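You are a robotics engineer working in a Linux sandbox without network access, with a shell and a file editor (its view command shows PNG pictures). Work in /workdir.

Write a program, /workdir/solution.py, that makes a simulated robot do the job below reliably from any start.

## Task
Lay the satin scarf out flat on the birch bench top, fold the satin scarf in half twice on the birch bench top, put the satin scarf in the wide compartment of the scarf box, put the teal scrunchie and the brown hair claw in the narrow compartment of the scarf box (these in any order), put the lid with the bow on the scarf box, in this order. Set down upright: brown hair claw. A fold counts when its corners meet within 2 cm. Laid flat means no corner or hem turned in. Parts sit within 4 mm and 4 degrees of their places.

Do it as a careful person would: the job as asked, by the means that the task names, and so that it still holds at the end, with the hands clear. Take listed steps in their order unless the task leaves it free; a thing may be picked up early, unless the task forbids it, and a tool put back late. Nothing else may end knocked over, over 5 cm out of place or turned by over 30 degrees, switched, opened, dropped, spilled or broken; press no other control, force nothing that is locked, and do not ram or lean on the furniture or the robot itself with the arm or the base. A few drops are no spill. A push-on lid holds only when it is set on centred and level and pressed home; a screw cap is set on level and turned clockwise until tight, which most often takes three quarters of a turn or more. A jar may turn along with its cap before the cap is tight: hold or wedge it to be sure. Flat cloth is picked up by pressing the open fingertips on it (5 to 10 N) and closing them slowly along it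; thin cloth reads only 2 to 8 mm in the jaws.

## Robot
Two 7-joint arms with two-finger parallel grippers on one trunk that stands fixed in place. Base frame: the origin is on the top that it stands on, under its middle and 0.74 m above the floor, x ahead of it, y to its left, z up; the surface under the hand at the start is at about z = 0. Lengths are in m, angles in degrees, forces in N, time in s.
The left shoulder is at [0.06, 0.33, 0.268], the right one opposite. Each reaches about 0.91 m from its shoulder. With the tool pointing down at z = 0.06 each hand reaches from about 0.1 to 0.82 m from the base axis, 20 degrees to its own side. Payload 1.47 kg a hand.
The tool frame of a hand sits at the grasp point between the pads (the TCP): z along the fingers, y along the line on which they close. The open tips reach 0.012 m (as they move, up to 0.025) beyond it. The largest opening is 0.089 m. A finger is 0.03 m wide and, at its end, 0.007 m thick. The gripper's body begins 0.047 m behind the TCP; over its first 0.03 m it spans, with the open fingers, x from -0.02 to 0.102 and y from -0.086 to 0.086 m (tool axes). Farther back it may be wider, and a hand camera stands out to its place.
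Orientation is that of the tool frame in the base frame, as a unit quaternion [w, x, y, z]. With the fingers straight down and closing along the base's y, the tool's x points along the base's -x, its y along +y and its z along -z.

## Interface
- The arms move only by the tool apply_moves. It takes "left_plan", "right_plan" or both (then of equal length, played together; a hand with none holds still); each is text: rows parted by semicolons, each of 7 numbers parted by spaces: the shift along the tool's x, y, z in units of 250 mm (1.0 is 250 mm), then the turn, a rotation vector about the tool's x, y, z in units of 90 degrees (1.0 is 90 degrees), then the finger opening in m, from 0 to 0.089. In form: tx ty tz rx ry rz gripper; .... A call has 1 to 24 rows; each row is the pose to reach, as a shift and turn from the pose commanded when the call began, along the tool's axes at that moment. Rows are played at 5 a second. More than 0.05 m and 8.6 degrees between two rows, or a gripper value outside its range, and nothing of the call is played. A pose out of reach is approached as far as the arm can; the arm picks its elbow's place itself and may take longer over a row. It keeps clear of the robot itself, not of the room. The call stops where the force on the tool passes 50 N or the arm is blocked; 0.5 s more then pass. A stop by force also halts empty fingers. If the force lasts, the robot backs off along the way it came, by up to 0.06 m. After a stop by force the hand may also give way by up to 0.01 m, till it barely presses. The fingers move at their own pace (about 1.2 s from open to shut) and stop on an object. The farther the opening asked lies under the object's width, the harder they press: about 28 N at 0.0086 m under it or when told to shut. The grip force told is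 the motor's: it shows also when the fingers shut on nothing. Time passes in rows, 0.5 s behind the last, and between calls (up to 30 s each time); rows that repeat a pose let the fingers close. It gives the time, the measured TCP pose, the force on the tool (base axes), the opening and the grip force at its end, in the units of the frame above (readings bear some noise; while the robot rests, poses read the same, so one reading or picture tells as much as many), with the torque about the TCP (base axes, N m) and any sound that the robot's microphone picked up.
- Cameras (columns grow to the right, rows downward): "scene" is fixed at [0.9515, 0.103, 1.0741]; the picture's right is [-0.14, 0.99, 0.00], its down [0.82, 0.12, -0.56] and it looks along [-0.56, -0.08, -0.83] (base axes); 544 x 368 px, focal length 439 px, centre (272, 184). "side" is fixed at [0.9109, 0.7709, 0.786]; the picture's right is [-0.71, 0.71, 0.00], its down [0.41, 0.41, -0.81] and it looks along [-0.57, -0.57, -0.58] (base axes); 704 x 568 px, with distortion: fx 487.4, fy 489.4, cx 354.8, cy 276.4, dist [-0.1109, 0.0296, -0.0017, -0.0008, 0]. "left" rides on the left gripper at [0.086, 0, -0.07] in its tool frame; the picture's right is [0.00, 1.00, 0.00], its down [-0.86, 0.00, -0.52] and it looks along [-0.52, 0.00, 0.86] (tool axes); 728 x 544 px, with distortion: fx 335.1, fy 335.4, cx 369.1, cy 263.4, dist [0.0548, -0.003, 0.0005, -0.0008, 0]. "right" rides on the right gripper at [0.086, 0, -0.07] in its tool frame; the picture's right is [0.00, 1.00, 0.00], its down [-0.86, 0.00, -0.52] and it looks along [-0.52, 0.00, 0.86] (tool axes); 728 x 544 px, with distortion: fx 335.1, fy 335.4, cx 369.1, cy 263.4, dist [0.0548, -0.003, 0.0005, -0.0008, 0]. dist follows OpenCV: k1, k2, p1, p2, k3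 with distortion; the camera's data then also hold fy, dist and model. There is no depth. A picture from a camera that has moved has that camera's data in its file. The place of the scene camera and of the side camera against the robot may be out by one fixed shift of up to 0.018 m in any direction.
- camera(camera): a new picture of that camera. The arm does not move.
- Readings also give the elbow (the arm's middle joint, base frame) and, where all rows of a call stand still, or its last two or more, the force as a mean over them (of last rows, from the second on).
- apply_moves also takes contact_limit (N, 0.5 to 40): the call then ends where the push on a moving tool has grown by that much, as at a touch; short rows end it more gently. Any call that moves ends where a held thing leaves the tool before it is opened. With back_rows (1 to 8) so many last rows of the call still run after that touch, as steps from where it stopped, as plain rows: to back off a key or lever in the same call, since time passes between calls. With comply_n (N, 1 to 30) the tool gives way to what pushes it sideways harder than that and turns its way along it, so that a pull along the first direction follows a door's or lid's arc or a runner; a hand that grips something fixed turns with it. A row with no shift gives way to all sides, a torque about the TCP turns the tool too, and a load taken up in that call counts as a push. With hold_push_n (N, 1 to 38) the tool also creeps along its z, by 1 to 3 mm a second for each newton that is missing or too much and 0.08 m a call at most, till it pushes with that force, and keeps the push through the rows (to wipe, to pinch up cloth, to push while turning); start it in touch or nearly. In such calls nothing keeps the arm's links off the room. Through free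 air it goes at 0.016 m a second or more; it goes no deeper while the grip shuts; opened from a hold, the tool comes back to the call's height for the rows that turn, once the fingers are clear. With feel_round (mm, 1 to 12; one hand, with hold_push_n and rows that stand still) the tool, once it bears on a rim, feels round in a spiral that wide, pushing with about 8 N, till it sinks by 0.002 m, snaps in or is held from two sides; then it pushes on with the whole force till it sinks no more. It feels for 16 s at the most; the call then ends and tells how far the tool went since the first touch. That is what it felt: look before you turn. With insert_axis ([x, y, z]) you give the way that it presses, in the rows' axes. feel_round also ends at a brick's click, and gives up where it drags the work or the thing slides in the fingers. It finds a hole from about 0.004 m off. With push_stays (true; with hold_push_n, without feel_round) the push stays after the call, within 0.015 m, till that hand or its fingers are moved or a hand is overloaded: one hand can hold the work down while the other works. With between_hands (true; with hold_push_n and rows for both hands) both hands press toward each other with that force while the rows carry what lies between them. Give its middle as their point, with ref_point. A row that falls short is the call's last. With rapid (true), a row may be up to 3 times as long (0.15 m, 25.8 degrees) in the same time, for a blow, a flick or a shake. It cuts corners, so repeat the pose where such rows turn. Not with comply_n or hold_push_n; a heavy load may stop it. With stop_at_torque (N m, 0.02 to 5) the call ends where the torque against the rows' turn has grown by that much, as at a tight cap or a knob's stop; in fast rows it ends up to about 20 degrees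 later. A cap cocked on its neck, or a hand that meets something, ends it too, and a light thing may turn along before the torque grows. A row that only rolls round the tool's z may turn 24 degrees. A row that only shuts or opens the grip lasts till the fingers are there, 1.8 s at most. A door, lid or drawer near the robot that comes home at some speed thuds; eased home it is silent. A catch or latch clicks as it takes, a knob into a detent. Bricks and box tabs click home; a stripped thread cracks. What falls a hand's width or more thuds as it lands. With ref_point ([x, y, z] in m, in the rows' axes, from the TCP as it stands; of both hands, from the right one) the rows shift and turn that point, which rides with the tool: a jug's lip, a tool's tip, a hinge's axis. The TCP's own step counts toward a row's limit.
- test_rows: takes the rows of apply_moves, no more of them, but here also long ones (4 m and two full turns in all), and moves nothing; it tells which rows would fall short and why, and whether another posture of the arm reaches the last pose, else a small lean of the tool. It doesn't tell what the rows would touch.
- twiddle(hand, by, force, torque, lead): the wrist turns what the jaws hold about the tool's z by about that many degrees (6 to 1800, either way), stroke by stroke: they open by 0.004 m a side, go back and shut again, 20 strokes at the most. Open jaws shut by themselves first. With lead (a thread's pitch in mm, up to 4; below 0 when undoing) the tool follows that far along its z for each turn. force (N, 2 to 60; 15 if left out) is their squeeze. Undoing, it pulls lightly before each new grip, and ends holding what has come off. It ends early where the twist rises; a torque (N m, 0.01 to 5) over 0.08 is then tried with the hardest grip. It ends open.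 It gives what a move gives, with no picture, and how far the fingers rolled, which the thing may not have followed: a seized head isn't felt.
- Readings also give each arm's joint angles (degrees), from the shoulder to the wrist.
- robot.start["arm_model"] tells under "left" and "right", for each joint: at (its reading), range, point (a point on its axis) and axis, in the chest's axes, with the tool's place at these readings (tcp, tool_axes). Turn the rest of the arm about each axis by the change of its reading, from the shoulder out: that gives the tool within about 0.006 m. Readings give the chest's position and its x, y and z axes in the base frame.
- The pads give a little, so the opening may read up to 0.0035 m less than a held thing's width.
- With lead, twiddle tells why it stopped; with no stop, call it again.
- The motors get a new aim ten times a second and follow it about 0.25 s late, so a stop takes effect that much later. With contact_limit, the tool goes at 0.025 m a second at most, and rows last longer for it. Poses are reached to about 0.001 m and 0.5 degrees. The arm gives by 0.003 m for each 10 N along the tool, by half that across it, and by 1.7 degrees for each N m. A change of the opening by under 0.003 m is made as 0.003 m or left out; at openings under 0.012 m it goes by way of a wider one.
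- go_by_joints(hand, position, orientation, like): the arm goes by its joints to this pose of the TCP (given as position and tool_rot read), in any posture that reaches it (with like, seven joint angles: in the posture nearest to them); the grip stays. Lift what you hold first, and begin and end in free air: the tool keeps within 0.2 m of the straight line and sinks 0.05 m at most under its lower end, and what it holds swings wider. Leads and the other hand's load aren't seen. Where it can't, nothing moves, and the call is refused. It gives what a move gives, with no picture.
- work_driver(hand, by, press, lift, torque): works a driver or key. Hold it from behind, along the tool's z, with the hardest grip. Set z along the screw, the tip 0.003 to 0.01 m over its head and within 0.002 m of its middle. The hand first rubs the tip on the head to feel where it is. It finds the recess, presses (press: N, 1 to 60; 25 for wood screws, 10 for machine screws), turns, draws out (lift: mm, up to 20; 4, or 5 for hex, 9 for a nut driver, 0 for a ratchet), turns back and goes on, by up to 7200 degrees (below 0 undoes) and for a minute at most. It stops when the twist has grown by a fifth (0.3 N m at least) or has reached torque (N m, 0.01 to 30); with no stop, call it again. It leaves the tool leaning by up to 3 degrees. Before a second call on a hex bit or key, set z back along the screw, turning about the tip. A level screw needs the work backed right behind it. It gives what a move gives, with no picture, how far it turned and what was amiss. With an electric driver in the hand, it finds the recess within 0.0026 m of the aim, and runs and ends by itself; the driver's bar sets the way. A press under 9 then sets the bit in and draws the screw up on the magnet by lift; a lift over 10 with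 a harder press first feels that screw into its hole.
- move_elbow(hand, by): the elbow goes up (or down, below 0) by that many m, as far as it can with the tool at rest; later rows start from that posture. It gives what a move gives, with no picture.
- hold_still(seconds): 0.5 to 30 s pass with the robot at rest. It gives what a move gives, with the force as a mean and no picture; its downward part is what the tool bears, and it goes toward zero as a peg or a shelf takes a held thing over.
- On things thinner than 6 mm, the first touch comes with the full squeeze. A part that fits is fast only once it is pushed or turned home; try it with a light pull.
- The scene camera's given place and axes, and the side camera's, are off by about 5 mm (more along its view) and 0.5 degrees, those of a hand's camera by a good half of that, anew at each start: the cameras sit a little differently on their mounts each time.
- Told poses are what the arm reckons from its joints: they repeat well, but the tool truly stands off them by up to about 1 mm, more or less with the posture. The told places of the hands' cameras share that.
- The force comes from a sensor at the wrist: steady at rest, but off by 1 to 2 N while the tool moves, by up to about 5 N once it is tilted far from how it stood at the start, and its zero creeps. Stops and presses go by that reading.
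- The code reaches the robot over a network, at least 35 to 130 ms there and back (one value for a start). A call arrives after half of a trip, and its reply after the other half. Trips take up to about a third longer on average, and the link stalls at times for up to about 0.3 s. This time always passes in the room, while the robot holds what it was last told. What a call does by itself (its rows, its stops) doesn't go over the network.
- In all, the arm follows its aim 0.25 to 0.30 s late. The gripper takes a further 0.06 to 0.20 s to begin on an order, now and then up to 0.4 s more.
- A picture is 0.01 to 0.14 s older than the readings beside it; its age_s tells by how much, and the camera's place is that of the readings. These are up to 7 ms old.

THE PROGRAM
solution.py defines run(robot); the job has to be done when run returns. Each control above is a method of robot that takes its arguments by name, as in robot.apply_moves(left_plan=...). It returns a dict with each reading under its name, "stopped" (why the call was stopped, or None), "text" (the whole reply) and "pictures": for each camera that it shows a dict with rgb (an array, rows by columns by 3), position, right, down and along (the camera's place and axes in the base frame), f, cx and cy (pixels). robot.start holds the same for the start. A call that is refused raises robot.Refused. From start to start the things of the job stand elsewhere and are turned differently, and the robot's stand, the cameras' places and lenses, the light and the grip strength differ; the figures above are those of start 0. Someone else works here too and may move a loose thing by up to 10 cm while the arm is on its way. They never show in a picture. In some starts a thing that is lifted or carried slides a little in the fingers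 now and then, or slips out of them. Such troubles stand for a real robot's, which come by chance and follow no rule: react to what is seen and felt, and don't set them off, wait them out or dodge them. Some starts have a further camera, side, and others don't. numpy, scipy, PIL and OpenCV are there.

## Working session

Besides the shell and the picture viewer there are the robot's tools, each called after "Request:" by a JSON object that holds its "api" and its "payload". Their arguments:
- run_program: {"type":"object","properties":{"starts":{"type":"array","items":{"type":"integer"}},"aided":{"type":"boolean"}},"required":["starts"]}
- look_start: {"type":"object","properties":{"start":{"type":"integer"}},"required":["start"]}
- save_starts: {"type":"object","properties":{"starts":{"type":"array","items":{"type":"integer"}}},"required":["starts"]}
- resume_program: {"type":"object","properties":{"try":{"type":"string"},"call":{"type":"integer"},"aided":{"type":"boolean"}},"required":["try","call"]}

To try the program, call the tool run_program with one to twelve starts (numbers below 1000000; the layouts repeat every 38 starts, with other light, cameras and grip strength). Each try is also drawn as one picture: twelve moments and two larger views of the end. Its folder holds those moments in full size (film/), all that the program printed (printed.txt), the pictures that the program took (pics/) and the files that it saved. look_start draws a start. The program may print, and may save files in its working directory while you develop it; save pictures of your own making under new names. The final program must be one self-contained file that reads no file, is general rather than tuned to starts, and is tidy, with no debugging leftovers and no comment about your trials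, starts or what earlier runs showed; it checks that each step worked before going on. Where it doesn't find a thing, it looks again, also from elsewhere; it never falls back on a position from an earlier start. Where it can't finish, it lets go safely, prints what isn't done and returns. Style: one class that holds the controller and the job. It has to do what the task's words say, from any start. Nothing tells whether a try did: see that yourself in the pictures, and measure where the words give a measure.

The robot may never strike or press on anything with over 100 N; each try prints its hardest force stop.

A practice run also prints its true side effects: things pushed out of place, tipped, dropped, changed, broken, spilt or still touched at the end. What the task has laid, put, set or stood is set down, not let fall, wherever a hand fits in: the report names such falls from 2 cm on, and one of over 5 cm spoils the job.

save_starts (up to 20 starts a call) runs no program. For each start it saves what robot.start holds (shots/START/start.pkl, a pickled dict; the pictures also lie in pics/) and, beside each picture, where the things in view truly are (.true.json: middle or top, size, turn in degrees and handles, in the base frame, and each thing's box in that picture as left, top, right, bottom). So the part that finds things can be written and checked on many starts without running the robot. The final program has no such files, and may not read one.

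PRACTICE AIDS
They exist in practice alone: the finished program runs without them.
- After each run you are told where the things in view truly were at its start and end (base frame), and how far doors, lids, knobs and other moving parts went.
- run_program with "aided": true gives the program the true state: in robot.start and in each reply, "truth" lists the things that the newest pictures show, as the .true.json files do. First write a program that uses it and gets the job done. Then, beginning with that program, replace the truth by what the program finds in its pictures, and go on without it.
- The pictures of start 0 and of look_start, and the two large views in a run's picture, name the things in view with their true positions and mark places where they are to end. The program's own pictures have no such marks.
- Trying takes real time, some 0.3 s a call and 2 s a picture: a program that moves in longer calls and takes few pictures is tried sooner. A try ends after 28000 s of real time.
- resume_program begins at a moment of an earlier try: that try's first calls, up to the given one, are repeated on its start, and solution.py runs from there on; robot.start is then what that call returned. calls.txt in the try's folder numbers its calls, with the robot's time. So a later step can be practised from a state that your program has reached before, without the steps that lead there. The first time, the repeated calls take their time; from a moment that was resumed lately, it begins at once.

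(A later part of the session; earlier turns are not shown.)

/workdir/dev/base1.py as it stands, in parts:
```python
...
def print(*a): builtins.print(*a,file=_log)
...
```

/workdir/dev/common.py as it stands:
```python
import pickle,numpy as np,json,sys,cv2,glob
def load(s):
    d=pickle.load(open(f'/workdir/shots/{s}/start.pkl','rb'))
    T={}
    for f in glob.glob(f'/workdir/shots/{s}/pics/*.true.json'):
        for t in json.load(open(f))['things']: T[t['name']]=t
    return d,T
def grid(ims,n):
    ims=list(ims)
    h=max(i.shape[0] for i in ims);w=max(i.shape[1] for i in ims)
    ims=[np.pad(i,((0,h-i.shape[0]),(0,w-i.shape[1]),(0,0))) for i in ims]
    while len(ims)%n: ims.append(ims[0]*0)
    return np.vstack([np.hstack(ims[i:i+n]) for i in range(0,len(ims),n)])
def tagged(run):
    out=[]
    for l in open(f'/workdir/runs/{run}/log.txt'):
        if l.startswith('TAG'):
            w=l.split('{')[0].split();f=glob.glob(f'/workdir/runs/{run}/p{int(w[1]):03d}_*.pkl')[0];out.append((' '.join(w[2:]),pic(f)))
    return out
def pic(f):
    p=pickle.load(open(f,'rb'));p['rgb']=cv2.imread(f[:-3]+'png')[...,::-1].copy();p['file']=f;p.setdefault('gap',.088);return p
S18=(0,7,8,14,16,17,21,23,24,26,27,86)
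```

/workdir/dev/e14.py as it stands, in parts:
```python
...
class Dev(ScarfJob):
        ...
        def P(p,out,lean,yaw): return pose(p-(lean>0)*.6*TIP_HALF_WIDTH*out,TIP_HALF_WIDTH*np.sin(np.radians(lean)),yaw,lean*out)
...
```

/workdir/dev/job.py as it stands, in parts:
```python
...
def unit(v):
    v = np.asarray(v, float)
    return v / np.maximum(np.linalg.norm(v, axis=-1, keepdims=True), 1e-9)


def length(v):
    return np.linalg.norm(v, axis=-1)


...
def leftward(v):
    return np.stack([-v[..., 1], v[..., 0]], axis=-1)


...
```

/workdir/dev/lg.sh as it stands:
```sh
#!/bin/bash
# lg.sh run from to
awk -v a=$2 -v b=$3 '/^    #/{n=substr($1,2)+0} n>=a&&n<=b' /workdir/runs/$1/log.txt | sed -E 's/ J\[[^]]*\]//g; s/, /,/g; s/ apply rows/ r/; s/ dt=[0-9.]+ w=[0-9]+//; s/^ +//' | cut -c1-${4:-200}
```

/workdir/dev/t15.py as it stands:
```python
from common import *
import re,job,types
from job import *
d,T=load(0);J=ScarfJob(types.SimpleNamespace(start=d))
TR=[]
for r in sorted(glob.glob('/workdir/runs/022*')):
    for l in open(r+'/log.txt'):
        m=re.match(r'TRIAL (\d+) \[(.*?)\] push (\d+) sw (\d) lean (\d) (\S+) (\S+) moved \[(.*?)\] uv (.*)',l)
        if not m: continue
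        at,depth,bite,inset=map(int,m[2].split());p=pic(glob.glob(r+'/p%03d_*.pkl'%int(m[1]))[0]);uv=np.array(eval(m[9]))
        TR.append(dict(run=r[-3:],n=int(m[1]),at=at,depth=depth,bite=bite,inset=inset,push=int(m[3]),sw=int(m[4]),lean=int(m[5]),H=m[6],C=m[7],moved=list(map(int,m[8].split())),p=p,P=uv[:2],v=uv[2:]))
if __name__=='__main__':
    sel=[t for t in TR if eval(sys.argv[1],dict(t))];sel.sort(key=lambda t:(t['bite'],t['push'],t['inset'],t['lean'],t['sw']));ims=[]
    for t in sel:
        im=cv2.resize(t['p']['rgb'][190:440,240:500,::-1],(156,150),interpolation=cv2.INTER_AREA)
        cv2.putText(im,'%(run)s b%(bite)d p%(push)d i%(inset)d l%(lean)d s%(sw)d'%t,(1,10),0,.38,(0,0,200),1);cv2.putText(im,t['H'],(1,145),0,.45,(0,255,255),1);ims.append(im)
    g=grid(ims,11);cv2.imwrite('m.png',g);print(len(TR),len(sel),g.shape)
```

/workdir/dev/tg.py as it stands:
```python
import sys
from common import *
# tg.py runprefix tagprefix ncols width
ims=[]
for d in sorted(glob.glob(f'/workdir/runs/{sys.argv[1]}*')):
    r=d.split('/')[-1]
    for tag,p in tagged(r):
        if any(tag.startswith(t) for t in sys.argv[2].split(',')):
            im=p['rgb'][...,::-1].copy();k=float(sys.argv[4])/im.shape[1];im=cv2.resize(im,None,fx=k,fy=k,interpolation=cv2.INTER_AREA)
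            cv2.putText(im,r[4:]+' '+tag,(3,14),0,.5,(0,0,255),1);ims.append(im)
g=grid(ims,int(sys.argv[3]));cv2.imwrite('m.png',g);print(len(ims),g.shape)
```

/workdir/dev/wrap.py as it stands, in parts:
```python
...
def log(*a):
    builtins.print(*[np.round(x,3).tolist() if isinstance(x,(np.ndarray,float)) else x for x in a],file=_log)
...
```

View /workdir/dev/m.png

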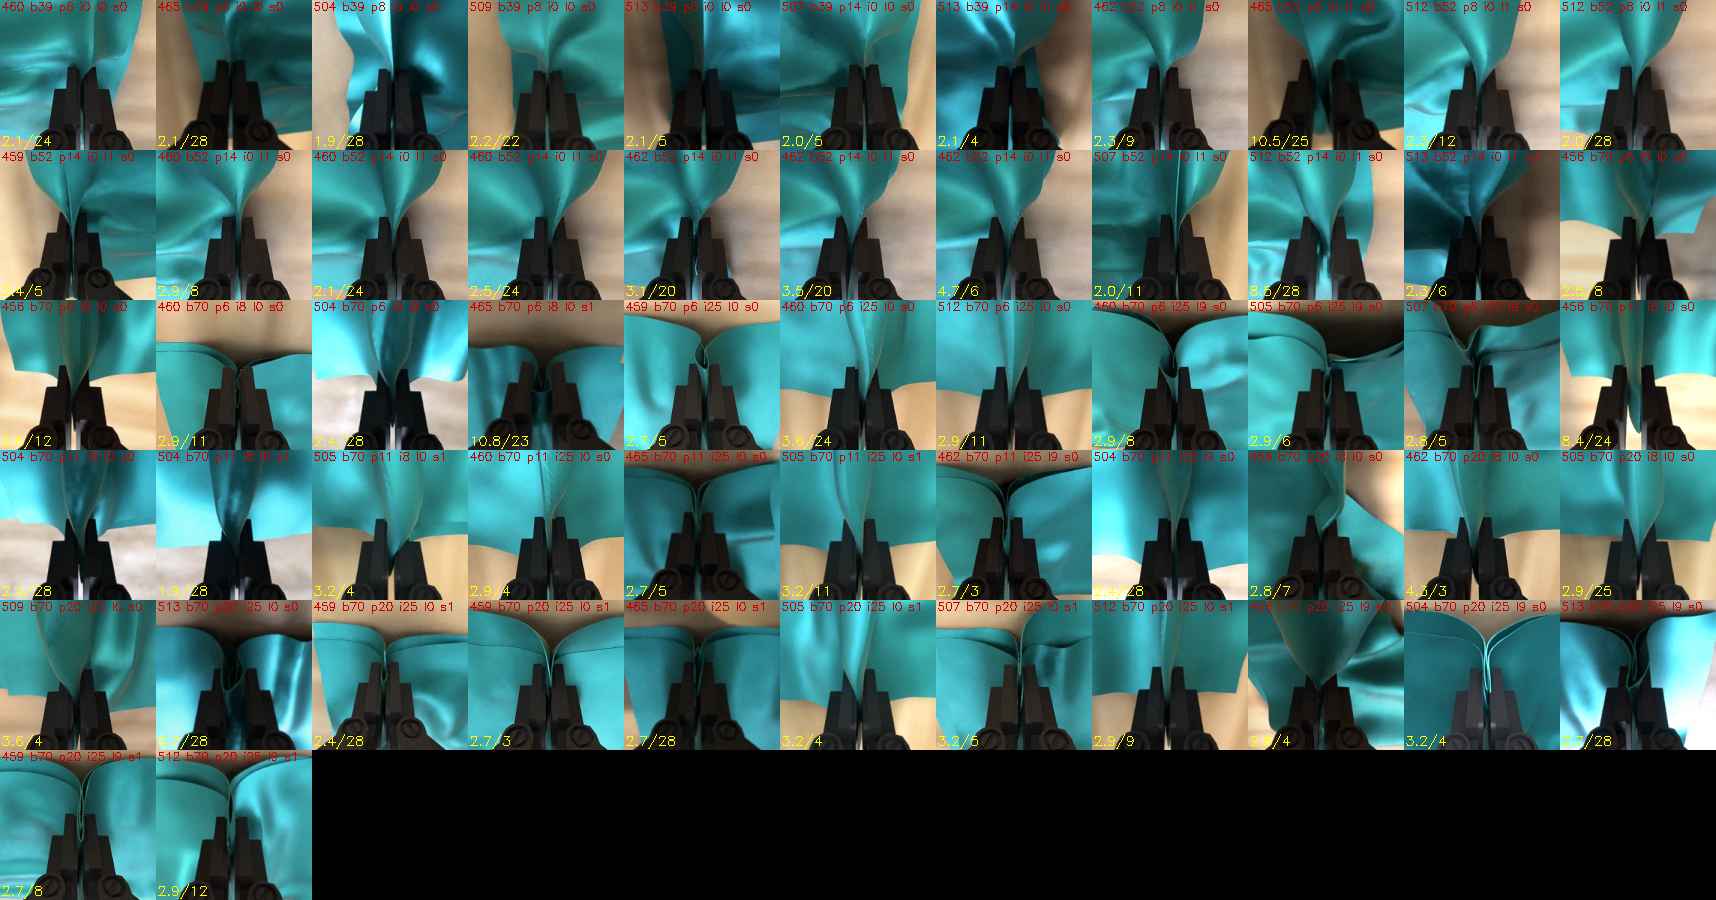

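```bash
cd /workdir/dev; python3 tg.py 022 fold2,xfer 5 360; python3 - <<'E'
from common import *
from job import *
import re
for d in sorted(glob.glob('/workdir/runs/022*')):
    L=open(d+'/log.txt').read().split('\n');last=None;hands=None;out=[]
    for i,l in enumerate(L):
        if l.startswith('  pic'):
            m=re.search(r'\[\[.*\]\]',l)
            if m: prev,last=last,np.array(eval(m[0]))
        if l.startswith('FOLD 2'):
            u=unit(prev[np.argmax(length(prev-prev[0]))]-prev[0])[:2]
            f=lambda C:[np.int32((C[:,:2]-C[:,:2].mean(0))@a*1e3).tolist() for a in (u,leftward(u))]
            print(d[-3:],l,f(prev),f(last),np.int32(last[:,2]*1e3))
E
```

```text
14 (807, 1800, 3)
459 FOLD 2 0.052 2.7/8 2.7/10 43 [[-180, -164, 181, 163], [-5, 49, -5, -38]] [[-6, -7, -2, 16], [-22, 19, 17, -15]] [5 6 3 0]
460 FOLD 2 0.052 2.9/6 2.9/4 60 [[-177, -173, 179, 170], [0, -2, 0, 2]] [[-24, 8, 13, 1], [30, 0, -16, -12]] [1 0 1 5]
462 FOLD 2 0.052 10.9/15 2.7/8 112 [[-167, 182, 163, -179], [7, 7, -20, 5]] [[5, 6, 29, -41], [-50, -19, 19, 51]] [6 0 0 2]
465 FOLD 2 0.052 2.7/13 2.4/5 49 [[-193, -142, 176, 158], [1, -13, 1, 9]] [[-20, -2, 2, 19], [-1, 30, -16, -13]] [3 0 1 0]
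504 FOLD 2 0.07 2.9/4 2.4/8 146 [[-178, 167, 177, -166], [-3, 23, -3, -16]] [[-74, 70, 66, -62], [-3, 16, 1, -15]] [0 5 5 1]
505 FOLD 2 0.07 2.9/12 2.9/7 37 [[-174, -170, 170, 174], [-7, 5, 10, -7]] [[-6, -12, 22, -4], [-6, 11, 0, -5]] [2 2 0 0]
507 FOLD 2 0.07 2.8/28 2.8/28 36 [[-170, -174, 169, 175], [-15, 6, 23, -15]] [[-2, -6, 3, 4], [-11, 12, 17, -18]] [2 0 1 0]
512 FOLD 2 0.07 3.6/6 0.4/0 289 [[-172, 177, 171, -176], [-20, -20, 12, 28]] [[-128, 137, 140, -148], [-27, -8, 22, 14]] [0 2 1 1]
513 FOLD 2 0.07 3.2/28 3.2/12 18 [[-172, 174, 173, -175], [1, 1, -8, 4]] [[-6, 3, 0, 3], [-5, 9, -3, 0]] [0 3 1 1]
```

View /workdir/dev/m.png

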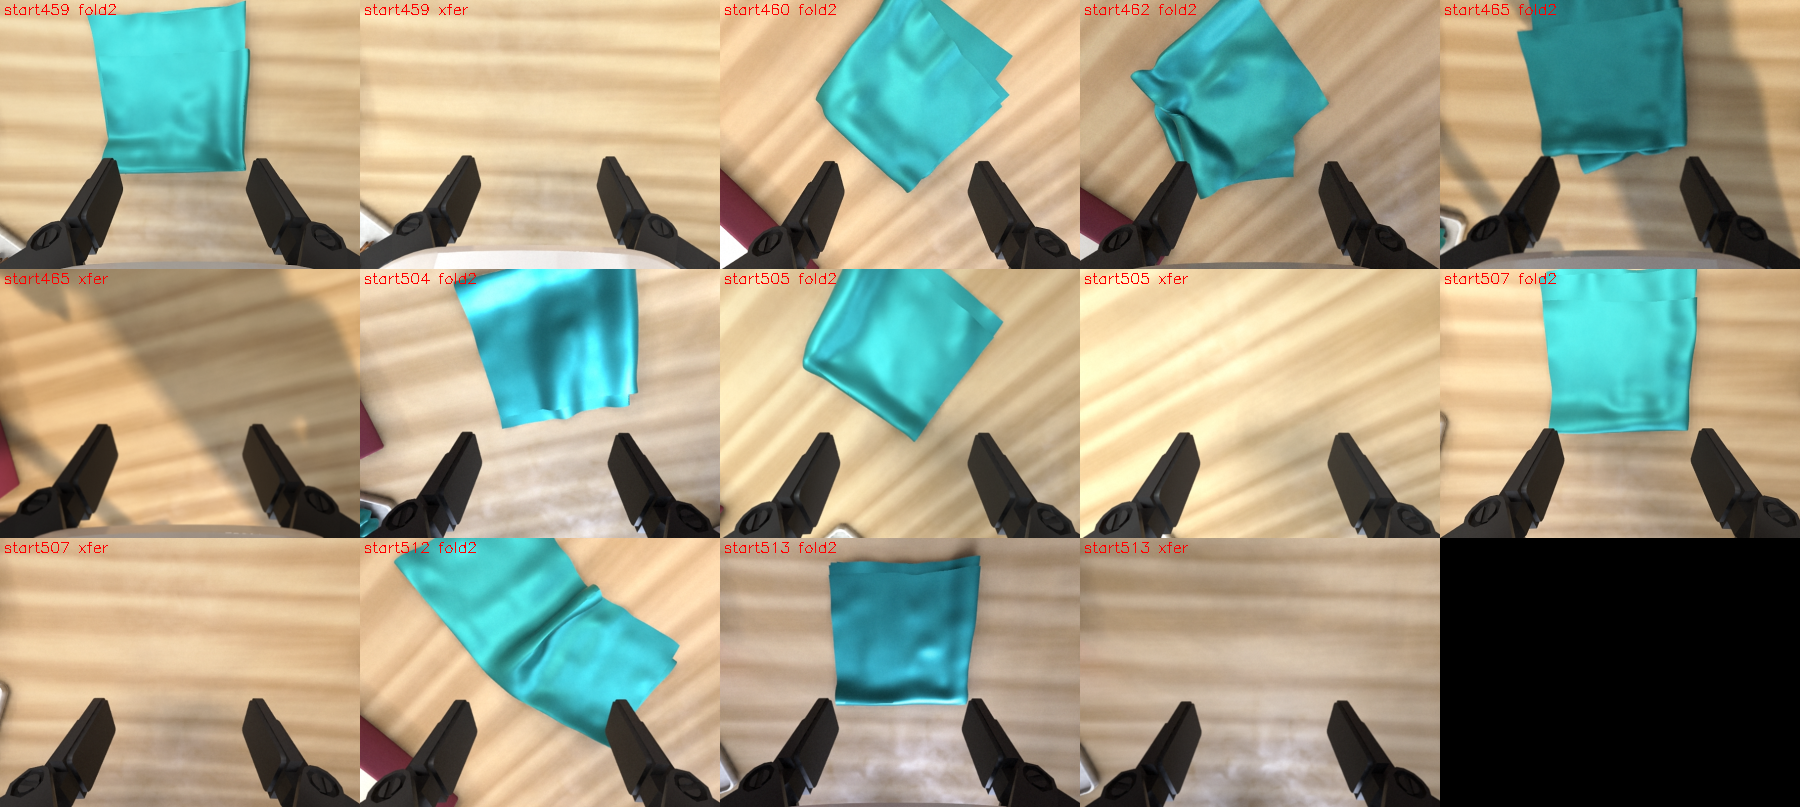

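```bash
cd /workdir/dev; python3 - <<'E'
from common import *
from job import *
import re
for d in sorted(glob.glob('/workdir/runs/022*')):
    L=open(d+'/log.txt').read().split('\n');last=None;out=[];pos=None
    def snap(T,top):
        C=np.array(T['own_corners'])[:,:2];M=C.mean(0);u=unit(C[np.argmax(length(C-C[0]))]-C[0]);hi=(C-M)@u>0;u=unit(C[hi].mean(0)-C[~hi].mean(0));v=leftward(u)
        v=v*np.sign(v@(M-T['centre'][:2]))
        return ' '.join('%d,%d'%((C[h&top]-C[h&~top])[0]@v*1e3,s*(C[h&top]-C[h&~top])[0]@u*1e3) for h,s in((hi,1),(~hi,-1)))
    for i,l in enumerate(L):
        if l.startswith('  pic'):
            T=pickle.load(open(glob.glob(d+'/p%03d_*.pkl'%int(l.split()[1]))[0],'rb'))['truth'].get('satin scarf');prev,last=last,T
        if l.startswith('FOLD 1'):
            C=np.array(last['own_corners'])[:,:2];v=unit(C.mean(0)-last['centre'][:2]);P=np.array(prev['own_corners'])[:,:2];P=P-P.mean(0);top=P@v>0
            out.append('sides %s F1 '%np.int32(length(P-np.roll(P,1,0))*1e3)+snap(last,top))
        if l.startswith('RELAY'): out.append(snap(prev,top)+' > '+snap(last,top))
    print(d[-3:],' | '.join(out))
E
grep -B22 '^FOLD 2' ../runs/022_start504/log.txt | sed -E 's/ J\[[^]]*\]//g; s/, /,/g; s/ apply rows/ r/; s/ dt=[0-9.]+ w=[0-9]+//; s/^ +//' | cut -c1-190 | tail -16; grep -E '^   ! (146|262)' ../runs/022_start504/log.txt
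```

```text
456 sides [341 347 344 349] F1 32,-14 1,12 | 34,-19 13,0 > 33,-16 -1,15 | 36,-25 9,0 > 11,-2 0,7 | 13,-8 9,-3 > -16,-20 32,0 | -19,-20 28,2 > -120,110 -9,99
457 sides [350 347 338 338] F1 -1,4 3,-13 | 6,-5 2,-13 > 41,58 -6,-14
459 sides [345 347 346 347] F1 9,-1 3,-1 | 9,-9 7,-7 > 5,-5 -23,10 | 4,-18 -11,5 > -29,-3 -25,-1 | -23,-6 -15,-14 > -20,-4 -26,3 | -21,-7 -24,0 > -34,-13 -55,8
460 sides [345 351 345 344] F1 1,-5 1,3 | 6,-6 3,1 > -8,1 2,-1 | 0,1 2,0 > -7,1 0,0 | 3,-11 11,-14 > 0,-8 -12,13 | 5,-22 -2,1 > 2,-8 3,3
462 sides [337 345 346 343] F1 6,2 4,-6 | 7,1 9,-14 > 0,0 0,-8 | 2,0 -2,-8 > -12,8 -1,-7 | -6,6 18,-23 > -10,6 -2,-5 | -10,10 -2,-3 > -28,18 -1,-11
465 sides [353 351 339 339] F1 10,6 6,2 | 17,-7 12,-9 > 10,3 -10,9 | 18,-20 4,-10 > 12,-5 -8,12 | 20,-16 -4,2 > 13,-13 -28,20 | 7,-15 -25,19 > 8,-17 16,50
504 sides [338 342 343 340] F1 -2,-3 10,-3 | 8,-4 1,0 > 2,-17 -21,11 | 6,-19 -12,-1 > -3,-6 -1,-2 | 1,-16 0,-10 > -28,8 -13,-11
505 sides [348 350 343 341] F1 -4,-2 5,-4 | 0,-4 16,-15 > -5,-3 6,-4 | -4,-3 8,-13 > 14,-12 -10,-1 | 11,-24 -12,2 > -14,-5 -9,-5 | -16,-5 -8,-10 > -17,-4 -13,-3
507 sides [348 344 340 338] F1 11,2 1,2 | 3,9 2,0 > -7,-4 -27,10 | -9,-8 -31,5 > -21,1 -29,1 | -37,12 -3,-24 > -38,5 -21,-3
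509 sides [337 349 346 338] F1 9,0 -1,-8 | 10,-5 12,-21 > 2,-11 -24,11 | 7,-14 -9,-4 > 3,-11 -22,7 | 11,-11 -2,-7 > 6,-16 51,75
512 sides [339 350 338 348] F1 12,-5 0,7 | 17,-13 -14,15 > 14,-11 -9,13 | 16,-14 3,-10 > 3,2 -1,0 | 0,2 8,-7 > -21,9 -2,-6 | -18,2 6,-15 > 32,6 48,-5
513 sides [347 345 347 342] F1 10,-7 0,9 | 12,-6 4,0 > 15,-12 -2,13 | 24,-16 3,3 > 4,1 5,1 | 10,-5 27,-35 > 2,5 6,-2 | 0,2 4,-1 > -10,0 2,-3
! 310 stops so far: 1,the hardest at 52 N
#311 r 10  t=531 |l [0.348,0.021,0.215] F[-0.1,0.1,0.4] gap 0.0029/4.2 |r [0.463,0.023,0.215] F[-0.5,0.3,0.0] gap 0.0024/7.8
! 311 stops so far: 1,the hardest at 52 N
#312 r 10  t=534 |l [0.354,-0.189,0.032] F[0.3,0.0,0.3] gap 0.0029/3.7 |r [0.47,-0.187,0.031] F[-0.7,0.6,2.1] gap 0.0024/8.4
! 312 stops so far: 1,the hardest at 52 N
#313 r 7  t=536 |l [0.355,-0.21,0.116] F[-0.5,-0.4,-0.1] gap 0.036/0.1 |r [0.47,-0.207,0.115] F[-0.5,0.4,-0.2] gap 0.0355/0.1
! 313 stops so far: 1,the hardest at 52 N
#314 r 11 {'rapid': True} t=540 |l [0.403,0.49,0.146] F[-0.1,-0.1,0.0] gap 0.036/0.0 |r [0.406,-0.492,0.145] F[-0.4,0.2,0.0] gap 0.0355/0.0
! 314 stops so far: 1,the hardest at 52 N
#315 r 6 {'rapid': True} t=543 |l [0.402,0.491,0.146] F[-0.1,-0.1,0.3] gap 0.036/0.0 |r [0.342,-0.11,0.124] F[-0.4,-0.3,0.3] gap 0.0883/0.1
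! 315 stops so far: 1,the hardest at 52 N
#316 move_ rows 1 {'hand': 'right','by': 0.3} t=544 |l [0.402,0.491,0.146] F[0.0,0.0,0.4] gap 0.036/0.0 |r [0.342,-0.11,0.124] F[-0.1,0.0,0.1] gap 0.0883/0.0
! 316 right hand out of reach,approached as far as the arm can: row 1 / stops so far: 1,the hardest at 52 N
pic 317 right [[0.349,-0.195,0.0],[0.334,-0.05,0.005],[0.349,-0.054,0.005],[0.362,-0.184,0.001]] 0.26 0.049
TAG 317 fold2
FOLD 2 0.07 2.9/4 2.4/8 146
   ! 146 stops so far: 1, the hardest at 52 N / stopped in row 5 (right hand): the force on the tool passed its limit at 52 N (the readings are from after the stop) (hand on the other arm); the commanded pose is now the measured one
   ! 262 left hand out of reach, approached as far as the arm can: row 1 (row 1: the arm is stretched; short by 0.003 m and 1.0 degrees) / stops so far: 1, the hardest at 52 N
```

```bash
cd /workdir/dev; python3 - <<'E'
from t15 import *
import itertools
TR=[t for t in TR if t['at']==0 and not t['sw'] and not t['depth']]
TR.sort(key=lambda t:(t['bite'],t['push'],t['inset'],t['lean']))
for k,g in itertools.groupby(TR,key=lambda t:(t['bite'],t['push'])):
    print(k,' | '.join('i%d%s %s %s'%(t['inset'],'L'*(t['lean']>2),t['H'],t['moved']) for t in g))
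from t15 import TR as A
for b in (36,52,70): print(b,'C',sorted(float(t['C'].split('/')[0]) for t in A if t['bite']==b))
E
grep -B12 '^FOLD 1' ../runs/022_start456/log.txt | sed -E 's/ J\[[^]]*\]//g; s/, /,/g; s/ apply rows/ r/; s/ dt=[0-9.]+ w=[0-9]+//; s/^ +//' | cut -c1-190; ./lg.sh 022_start504 144 147 200; grep -E '^    #(145|146) ' ../runs/022_start504/log.txt | grep -oE 'J\[[^]]*\]' | paste - -
```

```text
(36, 6) i8 2.1/4 [21, 18, -20, -12] | i25 0.0/0 [3, 6, -13, -5] | i25L 3.2/4 [21, 22, -23, -22]
(36, 11) i8 3.2/28 [20, 19, -22, -21] | i25 1.9/3 [27, 16, -12, -4] | i25 2.0/29 [21, 22, -18, -17] | i25 3.5/4 [19, 20, -22, -21] | i25 0.0/17 [-4, -3, -13, -11]
(36, 20) i25L 3.6/6 [21, 21, -19, -19]
(52, 6) i25 10.8/24 [31, 28, -22, -19] | i25 4.5/9 [22, 21, -22, -22] | i25 11.5/26 [22, 19, -29, -27] | i25L 3.2/8 [25, 24, -52, -21]
(52, 11) i25 11.5/25 [23, 21, -22, -23]
(52, 20) i25 2.7/4 [29, 27, -29, -23] | i25 2.9/3 [35, 36, -16, -12] | i25 3.2/10 [18, 19, -33, -25]
(70, 6) i25 2.9/11 [34, 26, -38, -37] | i25L 2.9/8 [36, 34, -41, -38] | i25L 2.9/6 [33, 31, -38, -38]
(70, 20) i8 4.3/3 [34, 37, -31, -33] | i25L 2.8/4 [15, 16, -58, -46] | i25L 3.2/4 [45, 41, -41, -29]
36 C [0.0, 0.0, 0.0, 0.8, 1.4, 1.4, 1.5, 2.0, 2.0, 2.0, 2.0, 2.0, 2.1, 2.1, 2.1, 2.1, 2.3, 2.4, 2.4, 2.5, 2.7, 2.7, 2.8, 2.9, 2.9, 3.1, 3.1, 3.2, 3.2, 3.3, 3.3, 3.6, 3.6, 3.9]
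52 C [0.0, 0.0, 0.0, 1.9, 2.0, 2.3, 2.3, 2.3, 2.3, 2.3, 2.3, 2.3, 2.3, 2.4, 2.4, 2.5, 2.5, 2.5, 2.5, 2.7, 2.7, 2.7, 2.7, 2.7, 2.7, 2.7, 2.7, 2.7, 2.7, 2.7, 2.7, 2.8, 2.8, 2.9, 2.9, 2.9, 2.9, 2.9, 2.9, 3.1, 3.2, 9.5, 10.4, 10.8, 10.8, 11.1, 11.2, 11.3]
70 C [0.0, 0.0, 2.3, 2.3, 2.3, 2.3, 2.3, 2.4, 2.4, 2.4, 2.4, 2.4, 2.4, 2.4, 2.7, 2.7, 2.7, 2.7, 2.8, 2.8, 2.9, 2.9, 2.9, 3.1, 3.2, 3.2, 3.2, 3.2, 3.2, 3.2, 3.2, 3.3, 3.6, 3.6, 3.6, 11.2]
flat? 0.98
#87 r 8 {'rapid': True} t=148 |l [0.421,-0.061,0.113] F[0.5,-0.3,-0.2] gap 0.036/0.1 |r [0.415,-0.285,0.11] F[0.2,0.3,-0.2] gap 0.036/0.1
#88 r 2  t=150 |l [0.421,-0.063,0.044] F[0.0,-0.4,-0.3] gap 0.036/0.0 |r [0.415,-0.285,0.04] F[-0.2,0.6,-0.3] gap 0.036/0.0
#89 r 5 {'contact_limit': 12} t=151 |l [0.422,-0.062,0.025] F[0.3,-0.5,4.0] gap 0.0363/0.2 |r [0.417,-0.285,0.026] F[-0.9,0.2,7.4] gap 0.0363/1.1
#90 r 1  t=152 |l [0.423,-0.063,0.025] F[-0.2,-0.2,5.3] gap 0.0363/0.9 |r [0.417,-0.285,0.026] F[-1.1,0.1,7.5] gap 0.0363/0.3
#91 r 1  t=153 |l [0.423,-0.063,0.025] F[0.2,0.0,6.6] gap 0.0363/0.1 |r [0.417,-0.285,0.026] F[-1.2,0.2,7.5] gap 0.0363/0.5
#92 r 8  t=155 |l [0.423,-0.063,0.026] F[-0.3,0.1,6.4] gap 0.0015/28.0 |r [0.418,-0.285,0.026] F[-0.1,-0.1,7.0] gap 0.0019/5.5
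#93 r 2  t=156 |l [0.422,-0.061,0.036] F[0.3,-0.6,0.3] gap 0.0015/27.5 |r [0.415,-0.285,0.037] F[-0.1,0.3,-0.4] gap 0.0019/5.4
#94 r 14  t=159 |l [0.26,-0.048,0.215] F[0.2,-0.5,-0.1] gap 0.0015/27.7 |r [0.264,-0.269,0.215] F[-0.1,0.5,-0.4] gap 0.0019/5.7
#95 r 11  t=162 |l [0.487,-0.048,0.031] F[0.3,-0.6,-0.1] gap 0.0015/27.9 |r [0.487,-0.27,0.031] F[0.2,0.3,-0.2] gap 0.0019/5.1
#96 r 7  t=164 |l [0.508,-0.048,0.116] F[-0.1,-0.9,-0.5] gap 0.0357/0.0 |r [0.508,-0.271,0.116] F[-0.2,0.6,-0.3] gap 0.036/0.0
pic 97 scene [[0.321,0.011,0.004],[0.328,-0.339,0.001],[0.361,-0.351,0.0],[0.323,-0.001,0.0]] 0.52 0.021
FOLD 1 t=164 1.5/28 1.9/5 35
#144 r 1  t=256 |l [0.487,-0.188,0.026] F[16.6,29.4,10.0] gap 0.0368/1.1 |r [0.36,-0.204,0.02] F[-16.2,-29.4,15.4] gap 0.0387/4.4
#145 r 1  t=258 |l [0.487,-0.189,0.026] F[16.8,29.0,9.9] gap 0.0368/0.9 |r [0.36,-0.204,0.02] F[-16.0,-29.8,17.5] gap 0.0384/5.4
#146 r 8  t=259 |l [0.485,-0.192,0.029] F[-0.1,-0.1,2.7] gap 0.0136/0.1 |r [0.368,-0.204,0.026] F[0.9,0.1,14.0] gap 0.0168/4.2
! 146 stops so far: 1,the hardest at 52 N / stopped in row 5 (right hand): the force on the tool passed its limit at 52 N (the readings are from after the stop) (hand on the other arm); the commanded 
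#147 r 1  t=265 |l [0.489,-0.186,0.027] F[-0.8,1.2,1.4] gap 0.0/22.5 |r [0.367,-0.205,0.027] F[1.0,-1.4,11.2] gap 0.004/7.2
! 147 stops so far: 1,the hardest at 52 N
J[39, 60, 15, 58, -4, 66, 48]	J[-15, 0, 38, 160, 0, 16, 26]
J[38, 59, 16, 60, -3, 65, 46]	J[-15, 0, 38, 160, 4, 16, 20]
```

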